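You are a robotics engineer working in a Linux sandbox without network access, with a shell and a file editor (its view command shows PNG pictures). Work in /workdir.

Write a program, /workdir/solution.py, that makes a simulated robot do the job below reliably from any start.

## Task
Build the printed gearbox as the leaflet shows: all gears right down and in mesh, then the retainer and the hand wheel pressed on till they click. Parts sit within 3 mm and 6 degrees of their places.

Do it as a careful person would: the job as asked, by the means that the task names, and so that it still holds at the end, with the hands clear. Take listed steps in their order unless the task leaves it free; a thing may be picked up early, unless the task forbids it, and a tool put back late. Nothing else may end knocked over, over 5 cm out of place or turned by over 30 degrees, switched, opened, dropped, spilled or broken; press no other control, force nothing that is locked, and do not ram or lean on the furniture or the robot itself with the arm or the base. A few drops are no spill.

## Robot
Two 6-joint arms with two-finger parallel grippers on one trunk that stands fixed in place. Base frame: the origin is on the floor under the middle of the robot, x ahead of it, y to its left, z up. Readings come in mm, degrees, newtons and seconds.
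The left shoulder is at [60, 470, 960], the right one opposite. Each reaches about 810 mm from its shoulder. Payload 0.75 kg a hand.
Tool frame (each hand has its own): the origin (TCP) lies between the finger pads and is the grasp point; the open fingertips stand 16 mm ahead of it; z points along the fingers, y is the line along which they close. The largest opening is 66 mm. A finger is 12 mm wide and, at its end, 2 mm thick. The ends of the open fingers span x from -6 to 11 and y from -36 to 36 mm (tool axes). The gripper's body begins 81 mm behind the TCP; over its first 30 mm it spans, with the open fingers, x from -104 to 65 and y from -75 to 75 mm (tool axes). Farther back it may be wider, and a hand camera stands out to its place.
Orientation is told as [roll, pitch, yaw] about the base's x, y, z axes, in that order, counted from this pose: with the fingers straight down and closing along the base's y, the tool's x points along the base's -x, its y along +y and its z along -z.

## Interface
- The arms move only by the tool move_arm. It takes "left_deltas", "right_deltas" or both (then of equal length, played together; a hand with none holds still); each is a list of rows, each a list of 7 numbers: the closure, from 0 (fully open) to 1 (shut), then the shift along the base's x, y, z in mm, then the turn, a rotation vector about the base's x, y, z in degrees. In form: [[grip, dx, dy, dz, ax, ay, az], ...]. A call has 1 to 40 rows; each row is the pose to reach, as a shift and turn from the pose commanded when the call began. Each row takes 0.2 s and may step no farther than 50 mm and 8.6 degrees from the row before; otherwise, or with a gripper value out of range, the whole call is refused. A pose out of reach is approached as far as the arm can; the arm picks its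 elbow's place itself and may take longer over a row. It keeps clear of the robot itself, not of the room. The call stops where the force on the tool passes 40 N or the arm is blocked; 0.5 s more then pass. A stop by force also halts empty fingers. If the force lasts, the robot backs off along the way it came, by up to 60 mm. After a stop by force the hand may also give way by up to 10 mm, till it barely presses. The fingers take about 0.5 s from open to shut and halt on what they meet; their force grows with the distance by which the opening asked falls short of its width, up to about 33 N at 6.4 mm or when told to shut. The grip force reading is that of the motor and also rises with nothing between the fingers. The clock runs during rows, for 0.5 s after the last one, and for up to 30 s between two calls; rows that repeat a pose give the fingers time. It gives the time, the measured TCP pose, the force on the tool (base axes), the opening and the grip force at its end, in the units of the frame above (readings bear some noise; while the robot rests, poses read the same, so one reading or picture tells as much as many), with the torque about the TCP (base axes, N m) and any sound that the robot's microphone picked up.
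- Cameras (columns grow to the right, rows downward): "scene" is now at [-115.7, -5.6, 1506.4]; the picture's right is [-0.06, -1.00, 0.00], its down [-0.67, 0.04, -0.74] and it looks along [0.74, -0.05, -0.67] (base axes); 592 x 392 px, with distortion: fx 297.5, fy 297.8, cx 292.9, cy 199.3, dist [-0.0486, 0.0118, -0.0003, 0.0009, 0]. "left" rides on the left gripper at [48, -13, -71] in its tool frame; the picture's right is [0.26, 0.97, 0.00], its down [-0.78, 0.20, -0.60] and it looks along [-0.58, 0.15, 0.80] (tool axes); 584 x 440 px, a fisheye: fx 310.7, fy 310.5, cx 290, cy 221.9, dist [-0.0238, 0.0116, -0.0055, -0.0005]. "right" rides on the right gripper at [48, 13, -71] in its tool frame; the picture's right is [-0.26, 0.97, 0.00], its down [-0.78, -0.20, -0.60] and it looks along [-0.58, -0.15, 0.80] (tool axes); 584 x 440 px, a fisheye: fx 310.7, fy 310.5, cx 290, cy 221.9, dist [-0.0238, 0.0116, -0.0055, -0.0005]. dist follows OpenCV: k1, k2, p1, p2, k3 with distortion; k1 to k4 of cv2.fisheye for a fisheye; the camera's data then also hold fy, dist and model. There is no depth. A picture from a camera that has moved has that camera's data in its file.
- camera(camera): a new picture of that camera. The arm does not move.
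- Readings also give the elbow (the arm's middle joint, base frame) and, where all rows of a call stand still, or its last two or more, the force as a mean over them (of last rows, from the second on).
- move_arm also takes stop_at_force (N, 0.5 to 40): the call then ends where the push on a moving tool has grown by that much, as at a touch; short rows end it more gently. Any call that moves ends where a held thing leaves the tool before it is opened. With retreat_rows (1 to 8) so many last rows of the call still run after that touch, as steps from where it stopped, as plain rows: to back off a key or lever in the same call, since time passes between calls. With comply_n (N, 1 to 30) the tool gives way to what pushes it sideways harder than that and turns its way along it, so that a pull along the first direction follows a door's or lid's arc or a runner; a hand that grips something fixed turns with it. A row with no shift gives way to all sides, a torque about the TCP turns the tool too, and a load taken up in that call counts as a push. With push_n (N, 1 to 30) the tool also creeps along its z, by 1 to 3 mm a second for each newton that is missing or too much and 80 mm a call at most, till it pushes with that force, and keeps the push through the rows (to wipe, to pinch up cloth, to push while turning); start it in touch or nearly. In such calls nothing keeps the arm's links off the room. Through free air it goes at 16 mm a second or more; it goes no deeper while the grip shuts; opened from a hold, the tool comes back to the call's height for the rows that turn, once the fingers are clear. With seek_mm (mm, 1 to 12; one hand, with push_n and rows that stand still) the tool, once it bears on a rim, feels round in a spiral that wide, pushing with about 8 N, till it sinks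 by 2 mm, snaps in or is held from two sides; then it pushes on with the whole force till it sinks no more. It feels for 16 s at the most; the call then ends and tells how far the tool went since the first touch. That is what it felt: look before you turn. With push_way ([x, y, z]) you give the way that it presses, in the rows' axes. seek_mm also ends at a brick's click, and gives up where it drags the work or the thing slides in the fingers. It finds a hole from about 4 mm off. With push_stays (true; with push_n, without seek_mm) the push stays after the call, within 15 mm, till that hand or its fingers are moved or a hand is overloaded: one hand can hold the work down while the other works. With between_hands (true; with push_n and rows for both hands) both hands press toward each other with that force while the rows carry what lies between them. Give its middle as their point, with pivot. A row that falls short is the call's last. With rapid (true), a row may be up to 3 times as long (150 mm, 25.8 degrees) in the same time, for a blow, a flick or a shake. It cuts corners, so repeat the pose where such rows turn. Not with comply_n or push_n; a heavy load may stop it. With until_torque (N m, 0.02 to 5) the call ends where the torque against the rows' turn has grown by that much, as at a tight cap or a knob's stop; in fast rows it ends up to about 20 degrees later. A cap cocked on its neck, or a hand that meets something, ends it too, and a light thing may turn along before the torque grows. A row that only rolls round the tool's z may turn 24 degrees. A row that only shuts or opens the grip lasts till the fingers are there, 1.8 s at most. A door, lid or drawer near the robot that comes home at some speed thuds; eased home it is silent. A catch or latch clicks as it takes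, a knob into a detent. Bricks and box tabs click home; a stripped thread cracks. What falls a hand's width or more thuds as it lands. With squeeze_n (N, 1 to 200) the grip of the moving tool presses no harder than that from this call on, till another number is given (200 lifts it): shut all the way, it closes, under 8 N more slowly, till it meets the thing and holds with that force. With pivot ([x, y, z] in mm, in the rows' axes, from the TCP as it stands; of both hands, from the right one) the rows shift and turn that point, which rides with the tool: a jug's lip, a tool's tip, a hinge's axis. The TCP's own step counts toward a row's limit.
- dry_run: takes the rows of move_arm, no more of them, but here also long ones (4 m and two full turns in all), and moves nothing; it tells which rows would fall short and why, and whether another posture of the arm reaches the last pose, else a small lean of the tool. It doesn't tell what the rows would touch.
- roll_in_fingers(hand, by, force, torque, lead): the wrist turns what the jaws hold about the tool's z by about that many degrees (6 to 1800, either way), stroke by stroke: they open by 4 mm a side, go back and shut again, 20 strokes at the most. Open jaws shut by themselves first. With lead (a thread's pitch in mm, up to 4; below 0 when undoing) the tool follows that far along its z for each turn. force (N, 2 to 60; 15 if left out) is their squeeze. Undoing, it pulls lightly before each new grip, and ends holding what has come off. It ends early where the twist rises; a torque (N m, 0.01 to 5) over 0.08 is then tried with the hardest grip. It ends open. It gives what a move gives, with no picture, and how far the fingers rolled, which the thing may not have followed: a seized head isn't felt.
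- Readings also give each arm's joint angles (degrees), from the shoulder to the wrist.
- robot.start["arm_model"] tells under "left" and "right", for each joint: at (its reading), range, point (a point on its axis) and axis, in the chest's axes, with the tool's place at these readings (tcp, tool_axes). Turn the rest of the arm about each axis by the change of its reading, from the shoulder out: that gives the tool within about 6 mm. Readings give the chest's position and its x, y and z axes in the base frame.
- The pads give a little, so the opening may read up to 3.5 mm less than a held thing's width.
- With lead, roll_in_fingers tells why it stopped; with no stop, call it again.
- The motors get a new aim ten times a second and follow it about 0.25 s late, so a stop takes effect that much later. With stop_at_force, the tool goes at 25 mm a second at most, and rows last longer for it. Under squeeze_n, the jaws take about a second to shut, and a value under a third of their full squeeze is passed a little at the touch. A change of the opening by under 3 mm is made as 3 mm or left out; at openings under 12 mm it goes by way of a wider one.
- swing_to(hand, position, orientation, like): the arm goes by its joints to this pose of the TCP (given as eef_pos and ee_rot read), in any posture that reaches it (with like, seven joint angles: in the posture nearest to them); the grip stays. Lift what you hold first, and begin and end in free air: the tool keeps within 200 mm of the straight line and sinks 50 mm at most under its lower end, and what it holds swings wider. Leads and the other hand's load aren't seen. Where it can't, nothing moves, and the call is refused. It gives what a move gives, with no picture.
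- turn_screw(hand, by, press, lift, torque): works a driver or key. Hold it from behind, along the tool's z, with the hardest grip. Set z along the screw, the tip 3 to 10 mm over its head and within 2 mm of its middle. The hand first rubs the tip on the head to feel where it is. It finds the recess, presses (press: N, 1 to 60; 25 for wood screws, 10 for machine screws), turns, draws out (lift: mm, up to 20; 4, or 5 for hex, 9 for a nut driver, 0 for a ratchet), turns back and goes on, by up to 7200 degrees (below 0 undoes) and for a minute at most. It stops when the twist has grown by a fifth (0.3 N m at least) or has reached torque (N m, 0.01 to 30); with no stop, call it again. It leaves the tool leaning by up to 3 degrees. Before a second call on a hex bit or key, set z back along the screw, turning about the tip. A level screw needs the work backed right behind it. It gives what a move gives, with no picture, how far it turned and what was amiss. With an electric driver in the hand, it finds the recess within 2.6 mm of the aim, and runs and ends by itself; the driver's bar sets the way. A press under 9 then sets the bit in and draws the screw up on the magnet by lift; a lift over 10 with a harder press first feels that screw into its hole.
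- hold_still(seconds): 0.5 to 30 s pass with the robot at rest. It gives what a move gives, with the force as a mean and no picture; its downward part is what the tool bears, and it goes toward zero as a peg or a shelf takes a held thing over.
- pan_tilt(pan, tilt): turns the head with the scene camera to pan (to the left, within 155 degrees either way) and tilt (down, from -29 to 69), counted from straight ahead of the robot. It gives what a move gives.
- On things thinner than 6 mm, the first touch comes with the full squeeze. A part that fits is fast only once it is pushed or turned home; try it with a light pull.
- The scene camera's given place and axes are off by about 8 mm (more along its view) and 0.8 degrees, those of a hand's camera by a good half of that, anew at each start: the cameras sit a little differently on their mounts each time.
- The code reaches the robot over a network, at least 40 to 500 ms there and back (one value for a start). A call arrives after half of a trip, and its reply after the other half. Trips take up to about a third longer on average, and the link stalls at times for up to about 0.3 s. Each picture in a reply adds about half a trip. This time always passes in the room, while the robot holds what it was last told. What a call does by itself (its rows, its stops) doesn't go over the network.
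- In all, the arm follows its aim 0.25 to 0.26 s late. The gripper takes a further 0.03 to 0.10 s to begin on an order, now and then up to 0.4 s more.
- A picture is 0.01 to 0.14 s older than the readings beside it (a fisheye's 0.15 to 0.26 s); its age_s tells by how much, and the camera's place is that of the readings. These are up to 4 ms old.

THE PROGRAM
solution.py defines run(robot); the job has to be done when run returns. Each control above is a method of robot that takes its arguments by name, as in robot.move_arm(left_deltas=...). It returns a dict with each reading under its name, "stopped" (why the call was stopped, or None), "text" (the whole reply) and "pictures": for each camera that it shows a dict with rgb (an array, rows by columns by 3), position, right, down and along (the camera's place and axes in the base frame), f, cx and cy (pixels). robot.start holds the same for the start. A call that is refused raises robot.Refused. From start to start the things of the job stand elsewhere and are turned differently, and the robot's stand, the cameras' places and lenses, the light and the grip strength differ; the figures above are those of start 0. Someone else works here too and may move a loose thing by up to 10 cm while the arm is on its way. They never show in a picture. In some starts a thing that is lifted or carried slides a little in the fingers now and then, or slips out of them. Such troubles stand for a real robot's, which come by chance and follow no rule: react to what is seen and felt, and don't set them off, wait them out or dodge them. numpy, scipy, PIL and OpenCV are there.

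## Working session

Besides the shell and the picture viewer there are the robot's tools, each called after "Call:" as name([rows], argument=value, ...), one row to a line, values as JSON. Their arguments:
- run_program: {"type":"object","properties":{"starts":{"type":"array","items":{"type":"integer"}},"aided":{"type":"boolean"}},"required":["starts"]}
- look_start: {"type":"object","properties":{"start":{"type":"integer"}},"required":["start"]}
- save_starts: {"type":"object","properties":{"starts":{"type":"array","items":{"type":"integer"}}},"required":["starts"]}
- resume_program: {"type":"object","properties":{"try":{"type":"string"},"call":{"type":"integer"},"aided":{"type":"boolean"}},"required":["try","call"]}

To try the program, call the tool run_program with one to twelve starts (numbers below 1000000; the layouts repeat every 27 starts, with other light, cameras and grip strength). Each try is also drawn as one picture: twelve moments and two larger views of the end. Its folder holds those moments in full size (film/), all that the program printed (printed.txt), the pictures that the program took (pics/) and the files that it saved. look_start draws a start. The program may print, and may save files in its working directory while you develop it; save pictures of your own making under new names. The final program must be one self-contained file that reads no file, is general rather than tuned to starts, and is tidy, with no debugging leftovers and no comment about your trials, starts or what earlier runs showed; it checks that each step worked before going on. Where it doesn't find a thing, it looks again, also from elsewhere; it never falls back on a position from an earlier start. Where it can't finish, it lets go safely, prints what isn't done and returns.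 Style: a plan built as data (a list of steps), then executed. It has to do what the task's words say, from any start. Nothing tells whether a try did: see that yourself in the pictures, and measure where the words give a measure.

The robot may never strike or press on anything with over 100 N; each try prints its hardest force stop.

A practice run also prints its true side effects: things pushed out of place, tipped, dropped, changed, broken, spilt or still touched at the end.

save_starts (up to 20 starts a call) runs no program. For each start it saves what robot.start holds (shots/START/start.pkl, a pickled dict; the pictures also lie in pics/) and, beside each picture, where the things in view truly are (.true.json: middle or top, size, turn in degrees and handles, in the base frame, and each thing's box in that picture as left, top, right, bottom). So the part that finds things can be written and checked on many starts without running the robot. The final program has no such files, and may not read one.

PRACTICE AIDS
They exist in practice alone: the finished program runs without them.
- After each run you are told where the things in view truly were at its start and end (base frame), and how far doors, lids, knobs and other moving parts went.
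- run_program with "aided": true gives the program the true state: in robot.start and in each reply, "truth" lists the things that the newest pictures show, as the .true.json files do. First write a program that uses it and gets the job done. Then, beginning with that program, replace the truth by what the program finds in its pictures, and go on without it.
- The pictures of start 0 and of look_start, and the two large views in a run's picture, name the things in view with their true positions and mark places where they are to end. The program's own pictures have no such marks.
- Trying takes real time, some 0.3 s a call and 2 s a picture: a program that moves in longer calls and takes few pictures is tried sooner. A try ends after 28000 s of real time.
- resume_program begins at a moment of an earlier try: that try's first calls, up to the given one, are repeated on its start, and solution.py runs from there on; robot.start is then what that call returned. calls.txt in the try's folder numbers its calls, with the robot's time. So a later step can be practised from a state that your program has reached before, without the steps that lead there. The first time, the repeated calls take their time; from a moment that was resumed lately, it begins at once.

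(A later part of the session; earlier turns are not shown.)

```bash
cd /workdir; cat src/a_geom.py src/b_shape.py src/c_kit.py
```

```text
import functools
import itertools
from dataclasses import dataclass

import cv2
import numpy as np
from scipy.optimize import least_squares
from scipy.spatial import ConvexHull, cKDTree
from scipy.spatial.transform import Rotation

# ---------------------------------------------------------------- geometry (mm, degrees)

UP = np.array([0.0, 0.0, 1.0])


def unit(v):
    return v / (np.linalg.norm(v, axis=-1, keepdims=True) + 1e-12)


def wrap(angle, period=360.0):
    return (angle + period / 2) % period - period / 2


def turn(x=0.0, y=0.0, z=0.0):
    """The rotation matrix of a rotation vector."""
    return cv2.Rodrigues(np.radians([x, y, z]))[0]


def turn_vector(rot):
    return Rotation.from_matrix(rot).as_rotvec(degrees=True)


def frame(rot=None, at=(0.0, 0.0, 0.0)):
    pose = np.eye(4)
    if rot is not None:
        pose[:3, :3] = rot
    pose[:3, 3] = at
    return pose


def inverse(pose):
    return frame(pose[:3, :3].T, -pose[:3, :3].T @ pose[:3, 3])


def apply(pose, points):
    return points @ pose[:3, :3].T + pose[:3, 3]


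def shifted(pose, by):
    return frame(at=by) @ pose


def spun(pose, angle):
    """The pose turned about its own z."""
    return pose @ frame(turn(z=angle))


def twist(step):
    """The pose of a shift and a rotation vector."""
    return frame(turn(*step[3:]), step[:3])


def untwist(pose):
    return np.r_[pose[:3, 3], turn_vector(pose[:3, :3])]


def bearing(v):
    return np.degrees(np.arctan2(v[1], v[0]))


def direction(angle):
    return np.array([np.cos(np.radians(angle)), np.sin(np.radians(angle)), 0.0])


def angle_between(a, b):
    return np.degrees(np.arccos(np.clip(unit(a) @ unit(b), -1, 1)))


def swing(a, b):
    """The least rotation that takes direction a to b."""
    return turn(*unit(np.cross(a, b)) * angle_between(a, b))


# ---------------------------------------------------------------- shapes


def lathe(*profile, x=0.0):
    """Corners of a convex round solid, from its (radius, height) pairs."""
    count = 72 if profile[0][0] > 30 else 36
    a = np.arange(count) * 2 * np.pi / count
    return np.vstack([np.c_[x + r * np.cos(a), r * np.sin(a), np.full(count, z)] for r, z in profile])


def rod(radius, low, high, x=0.0):
    return lathe((radius, low), (radius, high), x=x)


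def block(xs, ys, zs):
    return np.array(list(itertools.product(xs, ys, zs)), float)


def mirrored(*corners):
    """Corners of a solid that is the same on both sides of y = 0."""
    corners = np.array(corners, float)
    return np.vstack([corners, corners * [1, -1, 1]])


def around(count, *solids):
    return [s @ turn(z=360 * k / count).T for k in range(count) for s in solids]


class Shape:
    """Convex solids less convex holes: their edges to match in pictures, and voxels to cast rays at."""

    def __init__(self, solids, holes=(), added=(), period=360.0, spacing=1.0, cell=0.5):
        self.period, self.cell = period, cell
        hulls = [ConvexHull(s) for s in [*solids, *holes, *added]]
        self.planes = [np.unique(h.equations.round(6), axis=0) for h in hulls]
        self.boxes = [(h.min_bound - 0.01, h.max_bound + 0.01) for h in hulls]
        self.adds = [True] * len(solids) + [False] * len(holes) + [True] * len(added)
        corners = np.vstack(solids)
        self.low, self.high = corners.min(0), corners.max(0)
        self.middle = (self.low + self.high) / 2 * [period == 360, period == 360, 1]
        self.radius = np.linalg.norm(corners - self.middle, axis=1).max()
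        self.corners = corners[ConvexHull(corners).vertices]
        self._fill_voxels()
        self._trace_edges(hulls, spacing)

    def contains(self, points):
        inside = np.zeros(len(points), bool)
        for planes, (low, high), add in zip(self.planes, self.boxes, self.adds):
            near = np.flatnonzero(((points >= low) & (points <= high)).all(1))
            for part in np.array_split(near, len(near) // 20000 + 1):
                inside[part[(points[part] @ planes[:, :3].T + planes[:, 3]).max(1) < 0]] = add
        return inside

    def _fill_voxels(self):
        self.origin = self.low - 2 * self.cell
        self.voxels = np.zeros(np.ceil((self.high - self.origin) / self.cell).astype(int) + 2, bool)
        axes = [self.origin[i] + (np.arange(n) + 0.5) * self.cell for i, n in enumerate(self.voxels.shape)]
        for planes, (low, high), add in zip(self.planes, self.boxes, self.adds):
            spans = tuple(slice(*np.searchsorted(a, [lo, hi])) for a, lo, hi in zip(axes, low, high))
            x, y, z = np.meshgrid(*[a[s] for a, s in zip(axes, spans)], indexing="ij", sparse=True)
            inside = np.ones(self.voxels[spans].shape, bool)
            for a, b, c, d in planes:
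                inside &= a * x + b * y + d < -c * z
            self.voxels[spans][inside] = add
        inner = self.voxels.copy()
        for axis, step in itertools.product(range(3), (1, -1)):
            inner &= np.roll(self.voxels, step, axis)
        skin = self.origin + (np.argwhere(self.voxels & ~inner) + 0.5) * self.cell
        self.skin = skin[np.unique((skin // (4 * self.cell)).astype(int), axis=0, return_index=True)[1]]
        self.tree = cKDTree(self.skin)

    def _trace_edges(self, hulls, spacing):
        rows = []
        for hull in hulls:
            for face, (corners, others) in enumerate(zip(hull.simplices, hull.neighbors)):
                for k in np.flatnonzero(others > face):
                    n1, n2 = hull.equations[face, :3], hull.equations[others[k], :3]
                    if n1 @ n2 < 0.9999:
                        a, b = hull.points[np.delete(corners, k)]
                        count = max(1, round(np.linalg.norm(b - a) / spacing))
                        rows += [np.r_[a + (b - a) * (i + 0.5) / count, unit(b - a), n1, n2] for i in range(count)]
        point, along, n1, n2 = np.split(np.array(rows), 4, axis=1)
        a = (np.arange(16) + 0.5) * np.pi / 8
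        ring = n1[:, None] * np.cos(a)[:, None] + np.cross(along, n1)[:, None] * np.sin(a)[:, None]
        free = ~self.contains((point[:, None] + 0.25 * ring).reshape(-1, 3)).reshape(-1, 16)
        open_count = free.sum(1)
        sharp = (n1 * n2).sum(1) < 0.85
        outward = unit((ring * free[..., None]).sum(1))
        crease = sharp & (open_count > 1) & (open_count < 15) & (open_count != 8)
        limb = ~sharp & (np.abs(open_count - 8) <= 1) & ((outward * n1).sum(1) > 0.8)
        keep = crease | limb
        self.point, self.along, self.n1, self.n2 = point[keep], along[keep], n1[keep], n2[keep]
        self.outward, self.limb = outward[keep], limb[keep]

    def blocks(self, eye, rays, lengths):
        """Which rays from the eye meet the shape within their length (all in the shape's frame)."""
        with np.errstate(divide="ignore", invalid="ignore"):
            t1, t2 = (self.low - eye) / rays, (self.high - eye) / rays
        enter = np.maximum(np.minimum(t1, t2).max(1), 0)
        leave = np.minimum(np.maximum(t1, t2).min(1), lengths)
        through = np.flatnonzero(leave > enter)
        hit = np.zeros(len(rays), bool)
        if len(through):
            span = (leave - enter)[through]
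            t = enter[through, None] + span[:, None] * np.linspace(0, 1, int(span.max() / (2.4 * self.cell)) + 3)
            cell = [((eye[i] - self.origin[i] + rays[through, i, None] * t) / self.cell).astype(int) for i in range(3)]
            hit[through] = self.voxels[tuple(cell)].any(1)
        return hit


# ---------------------------------------------------------------- the kit

PLATE, PIN_CIRCLE, PIN_TOP, STUB_TOP, SHAFT_TOP = 6.0, 30.0, 38.4, 21.3, 56.7
SEAT = PLATE + 2.5
BOARD_SIZE = np.array([250.0, 540.0, 10.0])


@dataclass(eq=False)
class Kind:
    """A kind of part. Its own heights count from its underside, seat and entries from that of the base."""

    name: str
    colour: str
    shape: Shape
    count: int = 1
    width: float = 0.0  # between the pads that hold it
    grip_floor: float = 0.0  # the fingertips stay above this
    grip_depth: float = 5.0  # how far level fingers would reach past its middle
    grip_radius: float = 0.0  # from its axis to the middle of the grip
    seat: float = SEAT  # its height when it is home
    entries: tuple = ()  # its heights where, on the way down, it meets something that it has to fit
    clicks: bool = False
    rests: tuple = (180,)  # the tilts, besides upright, at which it can lie on a level floor


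def gear():
    outline = [(11.5, 1.95), (15.1, 1.6), (17.0, 0.6)]
    tooth = mirrored(*[(x, y, z) for x, y in outline for z in (0, 9.6)], (11.5, 0, 12), (16.5, 0, 12))
    return [rod(12, 0, 12), *around(12, tooth)]


def pin(top, x=0.0):
    return lathe((3.9, PLATE), (3.9, top - 1), (2.9, top), x=x)


RING_TOOTH = mirrored(*[(x, y, z) for x, y in ((48.2, 1.8), (43, 0.6)) for z in (1.8, 14)], (48.2, 0, 0), (43, 0, 0))
WHEEL_RIB = mirrored(*[(x, y, z) for x, y in ((14.5, 2.9), (16.7, 1.05)) for z in (0, 11.1)])
RETAINER_ARM = [block((8, 54), (-6, 6), (10.2, 15.4)), rod(9.1, 9.8, 15.5, x=PIN_CIRCLE), block((48.5, 54), (-4.8, 4.8), (0, 10.2))]

BOARD = Shape([block(*np.outer(BOARD_SIZE, (-0.5, 0.5))[:2], (-BOARD_SIZE[2], 0))], spacing=6, cell=2)
BASE = Kind("base", "grey", Shape(
    [lathe((62, 0), (62, PLATE - 1), (61, PLATE)), pin(STUB_TOP), *around(3, pin(PIN_TOP, PIN_CIRCLE))], period=120, spacing=1.5))
SUN = Kind("sun gear", "yellow", Shape(
    [*gear(), rod(7.5, 12, 14), lathe((5.9, 14), (5.9, SHAFT_TOP - 1), (4.9, SHAFT_TOP))], period=30),
    width=11.8, grip_floor=38, grip_depth=9, entries=(STUB_TOP + 2,), rests=(104,))
PLANET = Kind("planet gear", "teal", Shape(
    [*gear(), rod(7.8, 12, 21.8)], [rod(4.2, -1, 21.8)], period=30),
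    count=3, width=15.6, grip_floor=13.8, entries=(PIN_TOP + 2, SEAT + 12), rests=(90, 127, 180))
RING = Kind("ring gear", "orange", Shape(
    [rod(54, 0, 14)], [rod(48, 0, 14)], around(36, RING_TOOTH), period=10, spacing=2),
    width=11, grip_floor=3.5, grip_radius=48.5, entries=(SEAT + 12,))
RETAINER = Kind("retainer", "white", Shape(
    [rod(13, 9.5, 24.8), *around(3, *RETAINER_ARM)], [rod(6.35, 0, 24.8), *around(3, rod(4.2, 0, 15.5, x=PIN_CIRCLE))], period=120, spacing=1.5),
    width=26, grip_floor=17.2, seat=SEAT + 14, entries=(SEAT + SHAFT_TOP - 8, PIN_TOP - 7.8), clicks=True, rests=(163, 180))
WHEEL = Kind("hand wheel", "black", Shape(
    [lathe((15.05, 0), (15.05, 16.2), (12.65, 18.6)), *around(12, WHEEL_RIB)], period=30),
    width=33, grip_floor=4, grip_depth=8, seat=SEAT + 41, entries=(SEAT + SHAFT_TOP + 1,), clicks=True, rests=(90, 180))
KINDS = [SUN, PLANET, RING, RETAINER, WHEEL]
```

```bash
cd /workdir; cat src/f_arm.py
```

```text
# ---------------------------------------------------------------- arms

UPPER_ARM, FOREARM, HAND = np.array([59.6, 0.0, 300.0]), 300.0, 199.7
FLANGE = np.array([[0, 0, 1.0], [0, 1, 0], [-1, 0, 0]])
FINGERS_DOWN = np.diag([-1.0, 1, -1])
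JOINT_LOW = np.array([-120, -60, 24, -150, 12, -160.0])
JOINT_HIGH = np.array([120, 67, 150, 150, 118, 160.0])
SLACK = np.array([0.2, 1.9, 0.45, 0.15, 0.15, 0.15])  # how far an aim swings back before its joint follows
STIFFNESS = np.array([4.0, 5.2, 3.3, 2.0, 2.4, 1.0])  # N m for each degree that an aim leads its joint
WIDEST = 66.0


class Trouble(Exception):
    """A step did not work out."""


def chain(q, shoulder):
    """The tool's pose at these joint angles, with each joint's axis and place."""
    links = [(2, q[0], 0), (1, q[1], UPPER_ARM), (1, q[2] - 90, [FOREARM, 0, 0]), (0, q[3], 0), (1, q[4], 0), (0, q[5], [HAND, 0, 0])]
    rot, at, axes, places = np.eye(3), shoulder, [], []
    for axis, angle, link in links:
        axes.append(rot[:, axis])
        places.append(at)
        rot = rot @ turn(*np.eye(3)[axis] * angle)
        at = at + rot @ (np.zeros(3) + link)
    return frame(rot @ FLANGE, at), np.array(axes), np.array(places)


def joints_for(poses, shoulder):
    """Joint angles that reach tool poses, with the elbow up and the wrist bent down."""
    x, y, z = np.moveaxis(poses[..., :3, 3] - HAND * poses[..., :3, 2] - shoulder, -1, 0)
    upper, far = np.linalg.norm(UPPER_ARM), np.sqrt(x * x + y * y + z * z)
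    crank = np.arctan2(UPPER_ARM[0], UPPER_ARM[2])
    rise = np.arccos(np.clip((upper**2 + far**2 - FOREARM**2) / (2 * upper * far), -1, 1))
    bend = np.arccos(np.clip((upper**2 + FOREARM**2 - far**2) / (2 * upper * FOREARM), -1, 1))
    waist, lift, elbow = np.arctan2(y, x), np.arccos(z / far) - rise - crank, np.pi - bend + crank
    forearm = Rotation.from_euler("ZY", np.stack([waist, lift + elbow - np.pi / 2], -1).reshape(-1, 2)).as_matrix()
    m = np.swapaxes(forearm.reshape(poses[..., :3, :3].shape), -1, -2) @ poses[..., :3, :3] @ FLANGE.T
    wrist = np.arctan2(m[..., 1, 0], -m[..., 2, 0]), np.arccos(np.clip(m[..., 0, 0], -1, 1)), np.arctan2(m[..., 0, 1], m[..., 0, 2])
    return np.degrees(np.stack([waist, lift, elbow, *wrist], -1))


def strain(q):
    """How awkward joint angles are: nothing in mid range, endless beyond the limits."""
    margin = np.minimum(q - JOINT_LOW, JOINT_HIGH - q)
    return np.where((margin > 0).all(-1), (np.maximum(1 - margin / 14, 0) ** 2).sum(-1) * 2, np.inf)


def jacobian(q, shoulder, point=None):
    """Shift of a point on the tool, and its turn, for one degree of each joint."""
    pose, axes, places = chain(q, shoulder)
    return np.c_[np.radians(np.cross(axes, (pose[:3, 3] if point is None else point) - places)), axes].T


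def difference(to, start):
    return np.r_[to[:3, 3] - start[:3, 3], turn_vector(to[:3, :3] @ start[:3, :3].T)]


def leaning(heading, lean):
    """The tool's axes with the fingers leaning from straight down toward the heading."""
    return turn(z=heading) @ turn(y=-lean) @ FINGERS_DOWN


class Motors:
    """One arm as its motors read it. Aims lead the joints by as much as weight and friction hold them back."""

    def __init__(self, robot, side):
        self.robot, self.side = robot, side
        self.shoulder = np.array(robot.start["chest position"]) + robot.start["arm_model"][side]["point"][1]
        self.signs = np.array([-1, 1, 1, -1, 1, -1]) if side == "left" else np.ones(6)
        self.read(robot.start)
        self.aim, self.way = self.q.copy(), np.ones(6)
        self.lead, self.slack = np.zeros(6), SLACK.copy()
        self.grip = float(np.clip(1 - self.opening / WIDEST, 0, 1))

    def read(self, reply):
        self.reply = reply
        self.opening = reply[f"{self.side}_opening"]
        self.force = np.array(reply[f"{self.side}_wrist_force"], float)
        q = np.delete(reply[f"{self.side}_joint angles"], 2) * self.signs
        rot = Rotation.from_euler("xyz", reply[f"{self.side}_ee_rot"], degrees=True).as_matrix() @ FINGERS_DOWN
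        miss = difference(frame(rot, reply[f"{self.side}_eef_pos"]), chain(q, self.shoulder)[0])
        weight = np.array([0.3, 0.3, 0.3, 0.7, 0.7, 0.7])
        rows = jacobian(q, self.shoulder) * weight[:, None]
        self.q = q + np.linalg.solve(rows.T @ rows + np.eye(6), rows.T @ (miss * weight))

    def swing(self, q):
        """Goes by the joints, through free air, after which the commanded pose is known exactly."""
        pose = chain(q, self.shoulder)[0]
        angles = Rotation.from_matrix(pose[:3, :3] @ FINGERS_DOWN).as_euler("xyz", degrees=True)
        way = np.sign(q - self.q)
        self.read(self.robot.swing_to(hand=self.side, position=pose[:3, 3].tolist(), orientation=angles.tolist(),
                                      like=np.insert(q * self.signs, 2, 0).tolist()))
        self.aim, self.way = q.copy(), way
        self.lead = self.aim - self.q - way * self.slack / 2

    def send(self, aims, grips=None):
        """Moves through these joint aims; tells whether it got through."""
        aims = self._paced(aims)
        grips = np.full(len(aims), self.grip) if grips is None else np.clip(grips, 0, 1)
        for k in range(0, len(aims), 40):
            start = chain(self.aim, self.shoulder)[0]
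            rows = [[float(v) for v in (g, *difference(chain(a, self.shoulder)[0], start))] for a, g in zip(aims[k : k + 40], grips[k:])]
            self.read(self.robot.move_arm(**{f"{self.side}_deltas": rows}))
            self.aim, self.grip = np.array(aims[k : k + 40][-1]), rows[-1][0]
            if self.reply["stopped"]:
                if "the measured one" in self.reply["text"]:
                    self.aim = self.q.copy()
                return False
        return True

    def _paced(self, aims):
        """Splits each step that is too long for one row."""
        paced, waiting = [self.aim], list(aims)[::-1]
        while waiting:
            gap = difference(chain(waiting[-1], self.shoulder)[0], chain(paced[-1], self.shoulder)[0])
            if np.linalg.norm(gap[:3]) < 46 and np.linalg.norm(gap[3:]) < 8:
                paced.append(waiting.pop())
            else:
                waiting.append((paced[-1] + waiting[-1]) / 2)
        return paced[1:]

    def follow(self, path, speed=30.0, free=True):
        """Moves through a list of joint angles at this many mm a row, and comes to rest."""
        aims, last, lag = [], self.q, self.aim - self.q
        before, way_before, moved = self.q, self.way, np.zeros(6, bool)
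        for number, goal in enumerate(path):
            step = goal - last
            gap = difference(chain(goal, self.shoulder)[0], chain(last, self.shoulder)[0])
            count = int(max(np.linalg.norm(gap[:3]) / speed, np.abs(step).max() / 7, np.linalg.norm(gap[3:]) / 5.5)) + 1
            shares = (np.arange(count) + 1) / count
            if number == len(path) - 1 and np.linalg.norm(gap[:3]) > 6:
                shares = np.r_[shares[:-1], 1 - 0.4 / count, 1 - 0.1 / count, 1]
            moves = np.abs(step) > 0.02
            self.way, moved = np.where(moves, np.sign(step), self.way), moved | moves
            lag = np.where(moves, self.lead + self.way * self.slack / 2, lag)
            aims += [last + step * share + lag for share in shares]
            last = goal
        if not self.send(aims + aims[-1:] * 2):
            return False
        if free:
            self._learn(moved, self.way != way_before, np.abs(last - before).max() < 4)
        return True

    def _learn(self, moved, turned_back, short):
        """A joint that has just moved lags by the edge of its slack."""
        surprise = (self.aim - self.q - self.lead - self.way * self.slack / 2) * moved
        surprise *= np.array([0.7, 0.9, 0.55, 0.45, 0.45, 0.45]) if short else np.array([0.9, 1, 0.85, 0.75, 0.75, 0.75])
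        widen = turned_back * np.array([0.4, 0.8, 0.4, 0, 0, 0]) * (1 if short else 0.25)
        slack = np.clip(self.slack + widen * self.way * surprise, 0.5 * SLACK, 1.8 * SLACK)
        self.lead += surprise - self.way * (slack - self.slack) / 2
        self.slack = slack

    def bear(self, force, point):
        """Changes the aims so that the tool presses at the point with this much more force."""
        torque = np.degrees(jacobian(self.q, self.shoulder, point)[:3].T @ force) / 1000
        return self.send([self.aim + torque / STIFFNESS * share for share in (0.5, 1, 1, 1)])

    def seek(self, force, width):
        """Lets the held part feel its way into what lies under it, and go down as far as it will."""
        self.read(self.robot.move_arm(**{f"{self.side}_deltas": [[self.grip, 0, 0, 0, 0, 0, 0]] * 5},
                                      push_n=force, seek_mm=width, push_way=[0, 0, -1]))
        self.aim = self.q.copy()

    def set_opening(self, width, rows=3):
        grips = np.linspace(1 - self.opening / WIDEST, 1 - width / WIDEST, rows + 1)[1:]
        return self.send([self.aim] * (rows + 2), np.r_[grips, grips[-1], grips[-1]])


# ---------------------------------------------------------------- hands

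TIP = np.array([3.6, 0.0, 16.3])  # the middle of the fingertips, in the tool's frame
FINGER_OUTLINE = np.array([[(16.1, 17.2, -20), (8.6, 2.1, 16.3)], [(8.6, 0.1, 16.3), (-1.3, 0.1, 16.3)], [(-1.3, 0.1, 16.3), (-13.9, 3.5, -20)]])
FINGER_SOLIDS = [
    np.array([(x, y, 16.3) for x in (8.6, -1.3) for y in (0, 2.1)] + [(x, y, -35) for x in (19.2, -19.2) for y in (3.5, 23.4)]),
    block((-22, 27), (4, 27), (-62, -35)),
]
FINGERS = [Shape([solid * [1, sign, 1] for solid in FINGER_SOLIDS], spacing=50) for sign in (1, -1)]
HAND_BODY = Shape([block((-25, 25), (-75, 75), (-111, -62)), block((-104, 25), (-45, 45), (-150, -100)),
                   mirrored((25, 36, -64), (56, 36, -64), (68, 36, -82), (68, 36, -115), (25, 36, -115))], spacing=50, cell=2)


@functools.cache
def hand_cloud(opening):
    """Points on the hand, in the tool's frame, and the margin that each needs."""
    fingers = [f.skin[(f.skin[:, 2] > -25) | (np.arange(len(f.skin)) % 3 == 0)] + [0, sign * opening / 2, 0] for f, sign in zip(FINGERS, (1, -1))]
    points = np.vstack([*fingers, HAND_BODY.skin])
    return points, np.interp(points[:, 2], [-70, -20], [5, 0])


def fit_mount(view, opening):
    """The camera's pose in the tool's frame, from the outline of the fingers, and how sharply that shows."""
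    ends = np.vstack([(FINGER_OUTLINE + [0, opening / 2, 0]) * [1, sign, 1] for sign in (1, -1)])
    points = ends[:, :1] + (ends[:, 1:] - ends[:, :1]) * np.linspace(0.1, 0.9, 12)[:, None]
    pixels = view.pixel(points)
    tangent = unit(pixels[:, -1:] - pixels[:, :1]) + 0 * pixels
    normal = tangent[..., ::-1] * [1, -1]
    normal *= np.sign(((pixels - pixels.reshape(2, -1, 2).mean(1).repeat(3, 0)[:, None]) * normal).sum(-1, keepdims=True))
    shade = np.log(cv2.GaussianBlur(view.rgb.max(2), (0, 0), 1.2) + 8)
    shifts = block(*[np.arange(-15, 15.1, 1.0)] * 3)
    tried, step = view.pixel(points[:, ::3].reshape(-1, 3) - shifts[:, None]), 2.5 * normal[:, ::3].reshape(-1, 2)
    contrast = np.minimum(view.sample(shade, tried + step) - view.sample(shade, tried - step), 0.7).mean(1)
    points, tangent, normal = points.reshape(-1, 3), tangent.reshape(-1, 2), normal.reshape(-1, 2)

    def mount(x):
        return shifted(view.pose, x[:3]) @ frame(turn(*x[3:]))

    def project(x):
        return view.project(apply(inverse(mount(x)), points))

    x = np.r_[shifts[contrast.argmax()], 0, 0, 0]
    for reach in (4, 2, 1.5):
        offset, strength = nearest_edges(view, project(x), tangent, normal, reach)
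        target = project(x) + normal * offset[:, None]
        x = least_squares(lambda x: np.r_[((project(x) - target) * normal).sum(1) * strength / 0.3, x / [6, 6, 6, 0.5, 0.5, 0.5]], x, loss="soft_l1").x
    return mount(x), float(np.mean(strength * (np.abs(offset) < 0.8)))


class Hand(Motors):
    """An arm as it truly stands, with its camera and what it holds."""

    def __init__(self, robot, side):
        super().__init__(robot, side)
        self.outward = 1 if side == "left" else -1
        self.mount = inverse(chain(self.q, self.shoulder)[0]) @ View(robot.start["pictures"][side]).pose
        self.offsets = np.zeros(6)  # true joint angles less their readings
        self.drift = np.eye(4)  # what the last sight of the base added to that
        self.white = None
        self.part, self.hold = None, None  # the held part and its pose in the tool's frame

    def tool_at(self, q):
        return self.drift @ chain(q + self.offsets, self.shoulder)[0]

    @property
    def tool(self):
        return self.tool_at(self.q)

    def solve(self, poses):
        return joints_for(inverse(self.drift) @ poses, self.shoulder) - self.offsets

    def fingers(self):
        poses = [inverse(self.mount) @ frame(at=[0, sign * self.opening / 2, 0]) for sign in (1, -1)]
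        return [Body(shape, pose, held=True) for shape, pose in zip(FINGERS, poses)]

    def look(self):
        view = View(self.robot.camera(camera=self.side)["pictures"][self.side], self.tool @ self.mount)
        view.fingers = self.fingers()
        if self.white is None:
            self.white = white_of(view)
        view.white = self.white
        return view

    def aiming(self, point, far, heading, lean):
        """The tool pose from which the camera sees the point clear of the fingers, this far away."""
        rot = leaning(heading, lean)
        return frame(rot, point - rot @ (self.mount[:3, 3] + far * self.mount[:3, :3] @ unit(np.array([0, -0.36, 1]))))

    def move(self, pose, speed=12.0, free=True):
        """Goes straight to the pose."""
        start = self.tool
        gap = difference(pose, start)
        count = int(np.linalg.norm(gap[:3]) / 25) + 1
        poses = np.array([frame(turn(*gap[3:] * share) @ start[:3, :3], start[:3, 3] + gap[:3] * share) for share in (np.arange(count) + 1) / count])
        path = self.solve(poses)
        if np.abs(np.diff(np.vstack([self.q, path]), axis=0)).max() > 60 or path[:, 2].min() < 16 or path[:, 4].min() < 4:
            raise Trouble(f"the {self.side} arm can't reach")
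        return self.follow(list(path), speed, free)

    def nudge(self, pose, point, speed=4.0, free=True):
        """A short move that brings the point right, and spares the shoulder a change of direction."""
        gap = difference(pose, self.tool)
        if np.linalg.norm(gap[:3]) > 15 or np.linalg.norm(gap[3:]) > 4:
            return self.move(pose, 2 * speed, free)
        gap[:3] = apply(pose @ inverse(self.tool), point) - point
        rows = jacobian(self.q + self.offsets, self.shoulder, apply(inverse(self.drift), point))

        def step(weight, effort):
            weighted = rows * np.array(weight)[:, None]
            return np.linalg.solve(weighted.T @ weighted + np.diag(effort), weighted.T @ (gap * weight))

        change = step([3, 3, 2, 2, 2, 2], [0.02] * 6)
        if change[1] * self.way[1] < 0:
            spared = step([3, 3, 0.6, 1.5, 1.5, 1], [0.02, 1e6, 0.02, 0.02, 0.02, 0.02])
            miss = rows @ spared - gap
            if np.abs(miss[:2]).max() < 0.25 and abs(miss[2]) < 1.2 and np.abs(miss[3:]).max() < 0.7:
                change = spared
        return self.follow([self.q + change], speed, free)
```

```bash
cd /workdir; cat src/d_view.py src/e_find.py
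```

```text
# ---------------------------------------------------------------- pictures


class View:
    """A picture, its lens and the pose of its camera."""

    def __init__(self, picture, pose=None):
        self.rgb = np.asarray(picture["rgb"])[..., :3].astype(np.float32)
        self.focal = np.array([picture["f"], picture.get("fy", picture["f"])])
        self.centre = np.array([picture["cx"], picture["cy"]])
        self.dist = np.array(picture.get("dist", np.zeros(5)), float)
        self.fisheye = picture.get("model") == "fisheye"
        axes = np.array([picture[k] for k in ("right", "down", "along")], float).T
        self.pose = frame(Rotation.from_matrix(axes).as_matrix(), picture["position"]) if pose is None else pose
        self.size = np.array(self.rgb.shape[1::-1])
        self.smooth = cv2.GaussianBlur(self.rgb, (0, 0), 0.6)
        self.fingers, self.white = [], None

    def _bend(self, t):
        k, t2 = self.dist, t * t
        return 1 + t2 * (k[0] + t2 * (k[1] + t2 * (k[2] + t2 * k[3]) if self.fisheye else k[1] + t2 * k[4]))

    def project(self, local):
        """Pixels of points in the camera's frame."""
        r = np.hypot(local[..., 0], local[..., 1]) + 1e-9
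        t = np.arctan2(r, local[..., 2]) if self.fisheye else r / np.maximum(local[..., 2], 1e-6)
        t = np.minimum(t, 1.5)
        return local[..., :2] * (t * self._bend(t) / r)[..., None] * self.focal + self.centre

    def pixel(self, points):
        return self.project(apply(inverse(self.pose), points))

    def ray(self, pixels):
        """Directions, in the base frame, of the rays through these pixels."""
        m = (np.asarray(pixels, float) - self.centre) / self.focal
        t = r = np.linalg.norm(m, axis=-1, keepdims=True) + 1e-9
        for _ in range(8):
            t = r / self._bend(t)
        t = t if self.fisheye else np.arctan(t)
        return np.concatenate([m / r * np.sin(t), np.cos(t)], axis=-1) @ self.pose[:3, :3].T

    def on_level(self, pixels, height):
        rays = self.ray(pixels)
        return self.pose[:3, 3] + rays * (height - self.pose[2, 3]) / np.minimum(rays[..., 2:], -1e-3)

    def shows(self, pixels, border=3):
        inside = ((pixels > border) & (pixels < self.size - 1 - border)).all(-1)
        return inside & (np.linalg.norm((pixels - self.centre) / self.focal, axis=-1) < (1.0 if self.fisheye else 2))

    @staticmethod
    def sample(image, pixels):
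        return cv2.remap(image, pixels.astype(np.float32), None, cv2.INTER_LINEAR, borderMode=cv2.BORDER_REPLICATE)

    def hidden(self, local, bodies):
        """Which of these points, in the camera's frame, lie behind one of the bodies."""
        result = np.zeros(len(local), bool)
        for body in bodies:
            into = inverse(body.local(self))
            rays = local[~result] @ into[:3, :3].T
            lengths = np.linalg.norm(rays, axis=1)
            result[~result] = body.shape.blocks(into[:3, 3], rays / lengths[:, None], lengths - 1.0)
        return result


@dataclass(eq=False)
class Body:
    """A shape at a pose. With a doubt (shifts, turns along its own axes) its pose is open to fitting."""

    shape: Shape
    pose: np.ndarray
    doubt: tuple = None
    held: bool = False  # the pose is told in the camera's frame
    used: bool = True  # else it only hides what lies behind it
    match: float = 0.0  # the share of its edges in sight that the picture confirms
    seen: int = 0

    def local(self, view):
        return self.pose if self.held else inverse(view.pose) @ self.pose


def edges_in_sight(view, body, bodies, most=700):
    """Indices of the body's edge points that the camera can see."""
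    shape, pose = body.shape, body.local(view)
    sight = shape.point - inverse(pose)[:3, 3]
    facing = (sight * shape.n1).sum(1) * (sight * shape.n2).sum(1)
    index = np.flatnonzero((~shape.limb | (facing < 0)) & (np.abs((unit(sight) * shape.along).sum(1)) < 0.95))
    index = index[view.shows(view.project(apply(pose, shape.point[index])))]
    index = index[:: len(index) // (2 * most) + 1]
    lifted = apply(pose, shape.point[index] + 1.2 * shape.cell * shape.outward[index])
    return index[~view.hidden(lifted, [*view.fingers, *bodies])]


def edge_normals(view, pose, shape, index):
    points = apply(pose, shape.point[index])
    pixels = view.project(points)
    tangent = unit(view.project(points + 0.1 * shape.along[index] @ pose[:3, :3].T) - pixels)
    return points, pixels, tangent, tangent[:, ::-1] * [1, -1]


def nearest_edges(view, pixels, tangent, normal, reach):
    """How far along each normal the likeliest edge of the picture lies, and its strength from 0 to 1."""
    steps = np.arange(-np.ceil(2 * reach) - 2, np.ceil(2 * reach) + 2.5, 0.5)
    lines = pixels[:, None] + normal[:, None] * steps[:, None]
    colour = sum(view.sample(view.smooth, lines + k * tangent[:, None]) for k in (-1, 0, 1)) / 3
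    change, mean = colour[:, 2:] - colour[:, :-2], colour[:, 1:-1] + 12
    level = np.sqrt(colour.mean((1, 2)) / 100 + 0.2)[:, None]
    shade = (change * unit(mean)).sum(2)
    tint = np.maximum((change**2).sum(2) - shade**2, 0)
    slope = np.sqrt(shade**2 + 4 * tint) / level
    left, mid, right = slope[:, :-2], slope[:, 1:-1], slope[:, 2:]
    strength = mid**2 / (mid**2 + 9.0**2)
    merit = ((mid >= left) & (mid > right)) * strength * np.sqrt(np.sqrt(mid)) * np.exp(-0.5 * (steps[2:-2] / reach) ** 2)
    best = np.arange(len(pixels)), merit.argmax(1)
    between = 0.25 * (left - right)[best] / np.minimum((left - 2 * mid + right)[best], -1e-6)
    return steps[2:-2][best[1]] + np.clip(between, -0.25, 0.25), strength[best] * (merit[best] > 0)


def fit(view, bodies, doubt=None, reaches=(5, 4, 3, 2, 1.5, 1.5, 1.2, 1.2)):
    """Moves the doubtful bodies, and the camera if it has a doubt, till the bodies' edges match the picture."""
    used = [b for b in bodies if b.used]
    free = [(b, b.pose, np.array(b.doubt, float)) for b in used if b.doubt is not None]
    if doubt is not None:
        free.append((view, view.pose, np.array(doubt, float)))
    column = {id(thing): slice(6 * k, 6 * k + 6) for k, (thing, _, _) in enumerate(free)}
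    for stage, reach in enumerate(reaches):
        if stage % 3 == 0:
            sight = {b: edges_in_sight(view, b, bodies) for b in used}
        rows, offsets, strengths = [], [], []
        for body, index in sight.items():
            body.seen, body.match = len(index), 0.0
            if not len(index):
                continue
            pose = body.local(view)
            points, pixels, tangent, normal = edge_normals(view, pose, body.shape, index)
            offset, strength = nearest_edges(view, pixels, tangent, normal, reach)
            body.match = float(np.mean(strength * np.exp(-0.5 * (offset / 0.8) ** 2)))
            pull = np.stack([((view.project(points + 0.01 * e) - pixels) * normal).sum(1) * 100 for e in np.eye(3)], 1)
            row = np.zeros((len(index), 6 * len(free)))
            if id(body) in column:
                own = pull @ pose[:3, :3]
                row[:, column[id(body)]] = np.c_[own, np.radians(np.cross(body.shape.point[index], own))]
            if id(view) in column and not body.held:
                row[:, column[id(view)]] = -np.c_[pull, np.radians(np.cross(points, pull))]
            rows.append(row), offsets.append(offset), strengths.append(strength)
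        if not rows or not free:
            return
        rows, offsets, strengths = np.vstack(rows), np.concatenate(offsets), np.concatenate(strengths)
        stiffness = np.concatenate([d**-2 for _, _, d in free])
        moved = np.concatenate([untwist(inverse(start) @ thing.pose) for thing, start, _ in free])
        step = np.zeros(len(moved))
        for spread in (reach, 0.6 * reach, 0.4 * reach):
            weight = strengths / (1 + ((offsets - rows @ step) / spread) ** 2) ** 1.5 / max(1.5, reach) ** 2
            normal_matrix = rows.T @ (rows * weight[:, None]) + np.diag(stiffness)
            step = np.linalg.solve(normal_matrix, rows.T @ (weight * offsets) - stiffness * moved)
        for thing, _, _ in free:
            thing.pose = thing.pose @ twist(step[column[id(thing)]])


# ---------------------------------------------------------------- finding parts


def ramp(value, low, high):
    return np.clip((value - low) / (high - low), 0, 1)


def white_of(view):
    """The colour of the picture's light grey things."""
    pixels = view.smooth[::4, ::4].reshape(-1, 3)
    pixels = pixels[pixels.min(1) > 0.68 * pixels.max(1)]
    pixels = pixels[pixels.mean(1) >= min(90, np.median(pixels.mean(1)))]
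    return np.median(pixels, axis=0)


def colour_maps(view, white):
    """For each colour of the kit, how much each pixel looks like it, from 0 to 1."""
    r, g, b = np.moveaxis(view.smooth / white + 0.03, 2, 0)
    top = np.maximum(np.maximum(r, g), b)
    warmth = (r - b) / top
    plain = ramp(top - np.minimum(np.minimum(r, g), b), 0.30 * top + 0.01, 0.17 * top)
    teal = ramp((g - r) / top, 0.15, 0.35) * ramp(top, 0.05, 0.1)
    near_teal = cv2.dilate(ramp(cv2.blur(teal, (3, 3)), 0.4, 0.8), cv2.getStructuringElement(cv2.MORPH_ELLIPSE, (19, 19)))
    return {
        "teal": np.maximum(teal, near_teal * ramp(top, 0.16, 0.11) * ramp(r / top, 1.05, 0.85)),
        "orange": ramp(g / r, 0.68, 0.58) * ramp(warmth, 0.45, 0.6) * ramp(top, 0.1, 0.2),
        "yellow": ramp((g - b) / top, 0.34, 0.48) * ramp(g / r, 0.56, 0.66) * ramp(g / r, 1.15, 1.0) * ramp(top, 0.1, 0.2),
        "black": np.maximum(ramp(top, 0.33, 0.22), plain * ramp(top, 0.62, 0.5)) * ramp((g - r) / top, 0.3, 0.15) * (1 - near_teal),
        "white": plain * ramp(top, 0.35, 0.55),
        "grey": plain * ramp(top, 0.25, 0.4),
    }


def attitudes(shape, tilts=()):
    """Rotations of a shape: upright, and tilted by these angles in every direction."""
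    spins = np.arange(0, shape.period, 7.5) if shape.period > 30 else [0]
    result = [turn(z=spin) for spin in spins]
    for tilt in tilts:
        ways = np.linspace(0, 360, int(20 * np.sin(np.radians(tilt)) + 1.5), endpoint=False)
        result += [turn(*direction(way) * tilt) @ turn(z=spin) for way in ways for spin in spins]
    return result


def match_outline(view, likeness, shape, centre, rotations, search):
    """The rotations with the place near the centre where the shape best covers its colour, best first."""
    eye = view.pose[:3, 3]
    far = np.linalg.norm(centre - eye)
    axes = swing(UP, centre - eye)
    scale, own, spare = 1.6, int(shape.radius / 1.6 * 1.25) + 4, int(search / 1.6)
    grid = np.arange(-own - spare, own + spare + 1) * scale
    patch = view.sample(likeness, view.pixel(centre + grid[None, :, None] * axes[:, 0] + grid[:, None, None] * axes[:, 1]))
    found = []
    for rot in rotations:
        local = (shape.skin - shape.middle) @ (rot.T @ axes)
        cells = np.clip(np.rint(local[:, :2] * far / (far + local[:, 2:]) / scale).astype(int), -own, own) + own
        inside = np.zeros((2 * own + 1, 2 * own + 1), np.float32)
        inside[cells[:, 1], cells[:, 0]] = 1
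        inside = cv2.morphologyEx(inside, cv2.MORPH_CLOSE, np.ones((2, 2)), anchor=(0, 0))[:-1, :-1]
        inside = np.pad(inside, ((1, 0), (1, 0)))
        halo = cv2.dilate(inside, np.ones((7, 7))) - inside
        _, score, _, best = cv2.minMaxLoc(cv2.matchTemplate(patch, inside / inside.sum() - halo / halo.sum(), cv2.TM_CCORR))
        found.append((score, rot, centre + axes[:, :2] @ (np.array(best) - spare) * scale))
    return sorted(found, key=lambda entry: -entry[0])


def colour_peaks(view, likeness, shape, level, near, within):
    """Places within reach of a point where a patch of the part's size stands out in its colour."""
    scale = 3.0
    grid = np.arange(-within - shape.radius, within + shape.radius, scale)
    points = np.stack(np.broadcast_arrays(near[0] + grid[None], near[1] + grid[:, None], level + shape.middle[2] / 2), -1)
    seen_from_above = view.sample(likeness, view.pixel(points))
    best = np.zeros_like(seen_from_above)
    for rot in attitudes(shape):
        own = int(shape.radius / scale) + 5
        cells = np.rint((shape.skin @ rot.T)[:, :2] / scale).astype(int) + own
        inside = np.zeros((2 * own + 1, 2 * own + 1), np.float32)
        inside[cells[:, 1], cells[:, 0]] = 1
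        halo = cv2.dilate(inside, np.ones((9, 9))) - cv2.dilate(inside, np.ones((3, 3)))
        best = np.maximum(best, cv2.filter2D(seen_from_above, -1, inside / inside.sum() - halo / halo.sum()))
    peaks = (best == cv2.dilate(best, np.ones((13, 13)))) & (best > 0.25) & (np.linalg.norm(points[..., :2] - near[:2], axis=-1) < within)
    return points[peaks][np.argsort(-best[peaks])]


def resting(view, shape, rot, middle, floor):
    """The pose, along the camera's ray through the part's middle, at which it rests on the floor."""
    eye, lowest = view.pose[:3, 3], ((shape.corners - shape.middle) @ rot.T)[:, 2].min()
    for _ in range(2):
        middle = eye + (middle - eye) * (floor(middle) - lowest - eye[2]) / min(middle[2] - eye[2], -1.0)
    return frame(rot, middle - rot @ shape.middle)


def identify(view, likeness, shape, centre, floor, others=(), tilts=()):
    """The part near the centre with the pose that explains the picture best, and its score from 0 to 1."""
    rotations = attitudes(shape, tilts)
    centre = apply(resting(view, shape, np.eye(3), centre, floor), shape.middle)
    outlines = match_outline(view, likeness, shape, centre, rotations, 18)
    if outlines[0][0] < 0.35:
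        return None, 0.0
    tried = [next(entry for entry in outlines if entry[1][2, 2] > 0.999)]
    for entry in outlines:
        if len(tried) < 6 and entry[0] > outlines[0][0] - 0.1 and all(np.abs(entry[1] - other[1]).max() > 0.2 for other in tried):
            tried.append(entry)
    pixels_per_mm = view.focal[0] / np.linalg.norm(centre - view.pose[:3, 3])
    reaches = np.maximum(np.array([2.5, 2, 1.5, 1, 0, 0]) * pixels_per_mm, 1.2)
    best, best_score = None, 0.0
    for score, rot, middle in tried:
        upright = rot[2, 2] > 0.999
        for spin in np.arange(3) * shape.period / 3 if shape.period <= 30 else [0]:
            body = Body(shape, spun(resting(view, shape, rot, middle, floor), spin), (6, 6, 6, *[1 if upright else 8] * 2, 8))
            fit(view, [body, *others], None, reaches)
            total = (body.match + 0.5 * score) / 1.2 + 0.03 * upright
            if total > best_score:
                best, best_score = body, total
    return best, best_score
```

```bash
cd /workdir; cat src/g_bench.py
```

```text
# ---------------------------------------------------------------- the bench


@dataclass(eq=False)
class Part(Body):
    kind: Kind = None
    seat: np.ndarray = None  # where it has been put home
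    score: float = 0.0
    far: float = np.inf  # from how far away it was last measured

    @property
    def middle(self):
        return apply(self.pose, self.shape.middle)


def tilt_of(pose):
    return angle_between(pose[:3, 2], UP)


def yaw_of(pose):
    return bearing(swing(pose[:3, 2], UP) @ pose[:3, 0])


def colour_share(view, likeness, body, others=()):
    """The share of the body in sight that has its colour, and the share of it that is in sight."""
    local = apply(body.local(view), body.shape.skin[:: len(body.shape.skin) // 400 + 1])
    pixels = view.project(local)
    free = view.shows(pixels) & ~view.hidden(local, [*view.fingers, *others])
    return (float(view.sample(likeness, pixels[free][None]).mean()) if free.any() else 0.0), float(free.mean())


class Bench:
    """What is known of the base, the board and the parts."""

    def __init__(self, base_pose):
        self.base = Body(BASE.shape, base_pose)
        self.board = Body(BOARD, base_pose)
        self.parts = []

    def loose(self, kind=None):
        return [p for p in self.parts if p.seat is None and kind in (None, p.kind)]

    def placed(self, kind=None):
        return [p for p in self.parts if p.seat is not None and kind in (None, p.kind)]

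    def floor(self, points, margin=0.0):
        on_board = (np.abs(apply(inverse(self.board.pose), points)[..., :2]) < BOARD_SIZE[:2] / 2 + margin).all(-1)
        return self.board.pose[2, 3] - BOARD_SIZE[2] * ~on_board

    def support(self, point):
        on_base = np.linalg.norm((point - self.base.pose[:3, 3])[:2]) < 58
        return self.base.pose[2, 3] + PLATE if on_base else self.floor(point)

    def tilts(self, kind, point):
        """The tilts at which a part may lie here: more of them where the board's edge or a thing can prop it."""
        reach = kind.shape.radius + 8
        near = [b for b in [self.base, *self.parts] if getattr(b, "kind", None) is not kind]
        propped = self.floor(point, reach) != self.floor(point, -reach) or any(
            np.linalg.norm((apply(b.pose, b.shape.corners) - point)[:, :2], axis=1).min() < reach - 8 for b in near)
        return kind.rests + (() if not propped else (12, 24) if reach > 50 else (14, 28, 42, 65, 90))

    def seats(self, kind):
        """The free places of a kind, the farthest from the robot first."""
        spots = [PIN_CIRCLE * direction(120 * k) for k in range(3)] if kind is PLANET else [np.zeros(3)]
        spots = [apply(self.base.pose, spot + UP * kind.seat) for spot in spots]
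        return sorted((s for s in spots if all(np.linalg.norm(s - p.seat) > 10 for p in self.placed(kind))), key=lambda s: -s[0])

    def phase(self, kind):
        """The yaw, up to its symmetry, at which a part fits in with the others; None if any will do."""
        yaw = yaw_of(self.base.pose)
        if kind is PLANET:
            return 2 * yaw + 15 - yaw_of(self.placed(SUN)[0].pose)
        if kind is RING:
            teeth = [direction(36 * (yaw + 5 + wrap(yaw_of(p.pose) - yaw, 30) / 3)) for p in self.placed(PLANET)]
            return bearing(np.sum(teeth, axis=0)) / 36
        return yaw if kind is RETAINER else None

    def likeness(self, view):
        """The colour maps of a picture, less the fingers, the placed parts and all that lies beyond the work."""
        pixels = np.stack(np.meshgrid(*[np.arange(1.5, n, 4) for n in view.size]), -1).reshape(-1, 2)
        spot = apply(inverse(self.board.pose), view.on_level(pixels, self.board.pose[2, 3] + 25))
        rays = view.ray(pixels) @ view.pose[:3, :3] * 1500
        off = (spot[:, 0] > 170) | (spot[:, 0] < -340) | (np.abs(spot[:, 1]) > 400) | view.hidden(rays, view.fingers)
        grid = (-1, len(np.arange(1.5, view.size[0], 4)))

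        def spread(mask):
            return cv2.resize(cv2.dilate(mask.reshape(grid).astype(np.float32), np.ones((2, 2))), view.size)

        maps, usable = colour_maps(view, view.white), 1 - spread(off)
        return {kind: maps[kind.colour] * usable * (1 - spread(view.hidden(rays, self.placed(kind)))) for kind in KINDS}

    def survey(self, view, kinds=KINDS, busy=None):
        """Brings the loose parts of these kinds up to date with a picture."""
        maps, eye = self.likeness(view), view.pose[:3, 3]
        for kind in kinds:
            known = [p for p in self.loose(kind) if p is not busy]
            room = kind.count - len(self.placed(kind)) - (busy is not None and busy.kind is kind)
            found = []
            for peak in colour_peaks(view, maps[kind], kind.shape, self.board.pose[2, 3], self.board.pose[:3, 3], 420)[: 2 * room + 1 if room else 0]:
                far = np.linalg.norm(peak - eye)
                same = next((p for p in known if np.linalg.norm((p.middle - peak)[:2]) < 30), None)
                if far > 480 or any(np.linalg.norm((p.middle - peak)[:2]) < 22 for p in found):
                    continue
                if same and same.far < 0.85 * far and colour_share(view, maps[kind], same)[0] > 0.6:
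                    continue
                others = [Body(p.shape, p.pose, used=False) for p in [self.base, *self.parts] if getattr(p, "kind", None) is not kind]
                body, score = identify(view, maps[kind], kind.shape, peak, self.support, others, self.tilts(kind, peak))
                score -= max(far - 250, 0) / 1000
                if score > 0.5 and all(np.linalg.norm(p.pose[:3, 3] - body.pose[:3, 3]) > 20 for p in found):
                    found.append(Part(kind.shape, body.pose, kind=kind, score=score, far=far))
            for part in known:
                share, in_sight = colour_share(view, maps[kind], part, [p for p in self.parts if p.kind is not kind])
                gone = in_sight > 0.6 and share < 0.25 and np.linalg.norm(part.middle - eye) < 480
                if not gone and all(np.linalg.norm(p.middle - part.middle) > 22 for p in found):
                    part.score *= 0.98
                    found.append(part)
            found.sort(key=lambda p: -p.score)
            self.parts = [p for p in self.parts if p not in known] + found[:room]


class Room:
    """What a hand and its load have to keep clear of."""

    AMPLE = 14.0

    def __init__(self, bench, skip=None):
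        self.bench = bench
        points = np.vstack([apply(b.pose, b.shape.skin) for b in [bench.base, *bench.parts] if b is not skip])
        self.tree, self.top = cKDTree(points), points[:, 2].max()

    def over_floor(self, points):
        """Height over the board or table; beside and behind the board, taller things are allowed for."""
        x, y, z = np.moveaxis(apply(inverse(self.bench.board.pose), points), -1, 0)
        beyond = np.minimum(np.maximum(310 - np.abs(y), z - 125), np.maximum(165 + 0.15 * z - x, z - 260))
        return np.minimum(points[..., 2] - self.bench.floor(points, 2) + 1.5, beyond)

    def gap(self, pose, cloud):
        points, margins = apply(pose, cloud[0]), cloud[1]
        low = points[:, 2] < self.top + self.AMPLE
        things = self.tree.query(points[low], distance_upper_bound=self.AMPLE + 5)[0] - margins[low]
        return min((self.over_floor(points) - margins).min(), things.min(initial=self.AMPLE))


# ---------------------------------------------------------------- planning a move

HEADINGS = np.arange(0, 360, 5.0)
LEANS = np.arange(-85, 86, 5.0)


@dataclass(eq=False)
class Move:
    """How a hand takes a part and where it lets go of it."""

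    cost: float
    hand: Hand
    part: Part
    hold: np.ndarray  # the part's pose in the tool's frame
    opening: float
    goal: np.ndarray
    home: bool  # else the part is only set down, to be taken anew

    @property
    def grasp(self):
        return self.part.pose @ inverse(self.hold)


@functools.cache
def grasps(kind):
    """Tool poses in the part's frame, by heading and by style (lean and side), and each style's lean."""
    styles = [(lean, side) for lean in LEANS for side in ((1, -1) if kind.grip_radius else (0,))]
    poses = []
    for lean, side in styles:
        slope = np.sin(np.radians(lean))
        tip = np.array([kind.grip_depth * slope * min(1, 45 / max(abs(lean), 1)), side * kind.grip_radius, kind.grip_floor + 5 * abs(slope)])
        poses.append(frame(leaning(0, lean), tip - leaning(0, lean) @ TIP))
    return np.array([frame(turn(z=h)) @ np.array(poses) for h in HEADINGS]), np.array([lean for lean, _ in styles])


def before(grasp):
    """Where a hand waits and looks before it goes in to this grasp."""
    result = grasp.copy()
    closing = grasp[..., :3, 1]
    result[..., :3, 3] += 26 * unit(UP - closing * closing[..., 2:]) - 18 * grasp[..., :3, 2]
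    return result


def crowding(gap, least):
    return np.inf if gap < least else 1.5 * max(0.0, 1 - (gap - least) / 7) ** 2


def release_height(room, tool, kind):
    """How far short of its place a part has to be let go for the fingers to stay clear, and their gap there."""
    cloud = hand_cloud(kind.width + 5)
    for drop in (0, 4, 8, 12, 16, 20) if kind is PLANET else (0,):
        gap = min(room.gap(shifted(tool, UP * (drop + rise)), cloud) for rise in (0, 12, 28))
        if gap > 2:
            break
    return drop, gap


class Planner:
    """Chooses the hand, the grasp and, where one grasp won't do, a spot to set the part down."""

    HULL = np.vstack([HAND_BODY.corners, FINGER_SOLIDS[0][:4]])

    def __init__(self, bench, hands):
        self.bench, self.hands = bench, hands

    def reach_costs(self, hand, room, tools, others):
        costs = np.maximum(strain(hand.solve(tools)), strain(hand.solve(others)))
        corners = tools[..., None, :3, 3] + self.HULL @ np.swapaxes(tools[..., :3, :3], -1, -2)
        return np.where(room.over_floor(corners).min(-1) > 2, costs, np.inf)

    def best(self, hand, part, spot, home, limit=np.inf):
        """The best move of this part to this spot with one grasp, if there is one that costs less than the limit."""
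        kind, room = part.kind, Room(self.bench, part)
        poses, leans = grasps(kind)
        phase = self.bench.phase(kind) if home else None
        picks, places = spun(part.pose, -(phase or 0)) @ poses, frame(at=spot) @ poses
        rise = UP * (kind.entries[0] - kind.seat + 12 if home else 25)
        pick_cost = self.reach_costs(hand, room, picks, before(picks)) + 3 * picks[..., 2, 1] ** 2
        pick_cost += np.minimum(np.abs(hand.solve(before(picks)) - hand.q).max(-1), 40) / 100
        place_cost = self.reach_costs(hand, room, places, shifted(places, rise))
        place_cost += ((np.abs(leans) - 33) / 30) ** 2 + np.where(leans >= 15, 0, np.inf if home else 0.5)
        index = np.arange(len(HEADINGS))
        turns = (index[None] - index[:, None]) * 5
        pair_cost = np.where(turns % (5 if phase is None else kind.shape.period) == 0, np.abs(wrap(turns)) / 400, np.inf)
        openings, tested = {}, set()
        while True:
            total = pick_cost[:, None] + place_cost[None] + pair_cost[..., None]
            k, h, style = np.unravel_index(total.argmin(), total.shape)
            if not total[k, h, style] < limit:
                return None
            if (k, style) not in openings:
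                cost, openings[k, style] = self.pick_crowding(room, part, picks[k, style])
                pick_cost[k, style] += cost
            elif (h, style) not in tested:
                drop, gap = release_height(room, places[h, style], kind)
                place_cost[h, style] += crowding(gap, 2) + drop / 10 if home or not drop else np.inf
                tested.add((h, style))
            else:
                hold = inverse(picks[k, style]) @ part.pose
                return Move(total[k, h, style], hand, part, hold, openings[k, style], places[h, style] @ hold, home)

    @staticmethod
    def pick_crowding(room, part, tool):
        options = []
        for spare, cost in ((22, 0), (14, 0.3), (8, 0.9)):
            cloud = hand_cloud(part.kind.width + spare)
            own = (part.shape.tree.query(apply(inverse(part.pose) @ tool, cloud[0]), distance_upper_bound=8)[0] - cloud[1]).min()
            gap = min(room.gap(tool, cloud), room.gap(before(tool), cloud)) if own > 0.8 else 0
            options.append((cost + crowding(gap, 2.5), part.kind.width + spare))
            if options[-1][0] < cost + 0.3:
                break
        return min(options)

    def direct(self, parts, seat, limit=np.inf):
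        best = None
        for hand, part in itertools.product(self.hands, parts):
            best = self.best(hand, part, seat, True, best.cost if best else limit) or best
        return best

    def free_spots(self, part):
        """Level spots with room all round for a part, the nearest to the base first."""
        bench, radius = self.bench, np.linalg.norm(part.shape.skin[:, :2], axis=1).max()
        spots = apply(bench.board.pose, block(np.arange(-250, 100, 25.0), np.arange(-225, 226, 25.0), [0]))
        spots[:, 2] = bench.floor(spots)
        level = bench.floor(spots, radius + 10) == bench.floor(spots, -radius - 6)
        things = cKDTree(Room(bench, part).tree.data[:, :2])
        spots = spots[level & (things.query(spots[:, :2])[0] > radius + 22)]
        return spots[np.argsort(np.linalg.norm(spots - bench.base.pose[:3, 3], axis=1))]

    def by_way_of(self, part, seat, limit=np.inf):
        """The best move of a part to a spot from which one more grasp takes it home."""
        best, good = None, 0
        for spot in self.free_spots(part):
            for hand in self.hands:
                move = self.best(hand, part, spot, False, best.cost if best else limit)
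                if move:
                    start, part.pose = part.pose, move.goal
                    onward = self.direct([part], seat, (best.cost if best else limit) - move.cost)
                    part.pose = start
                    if onward:
                        move.cost += onward.cost
                        best = move
            good += best is not None
            if good > 25:
                break
        return best

    def choose(self, kind, parts):
        seat = self.bench.seats(kind)[0]
        best = self.direct(parts, seat)
        if best is None or best.cost > 5:
            for part in parts:
                best = self.by_way_of(part, seat, best.cost - 2 * best.home if best else np.inf) or best
        return best
```

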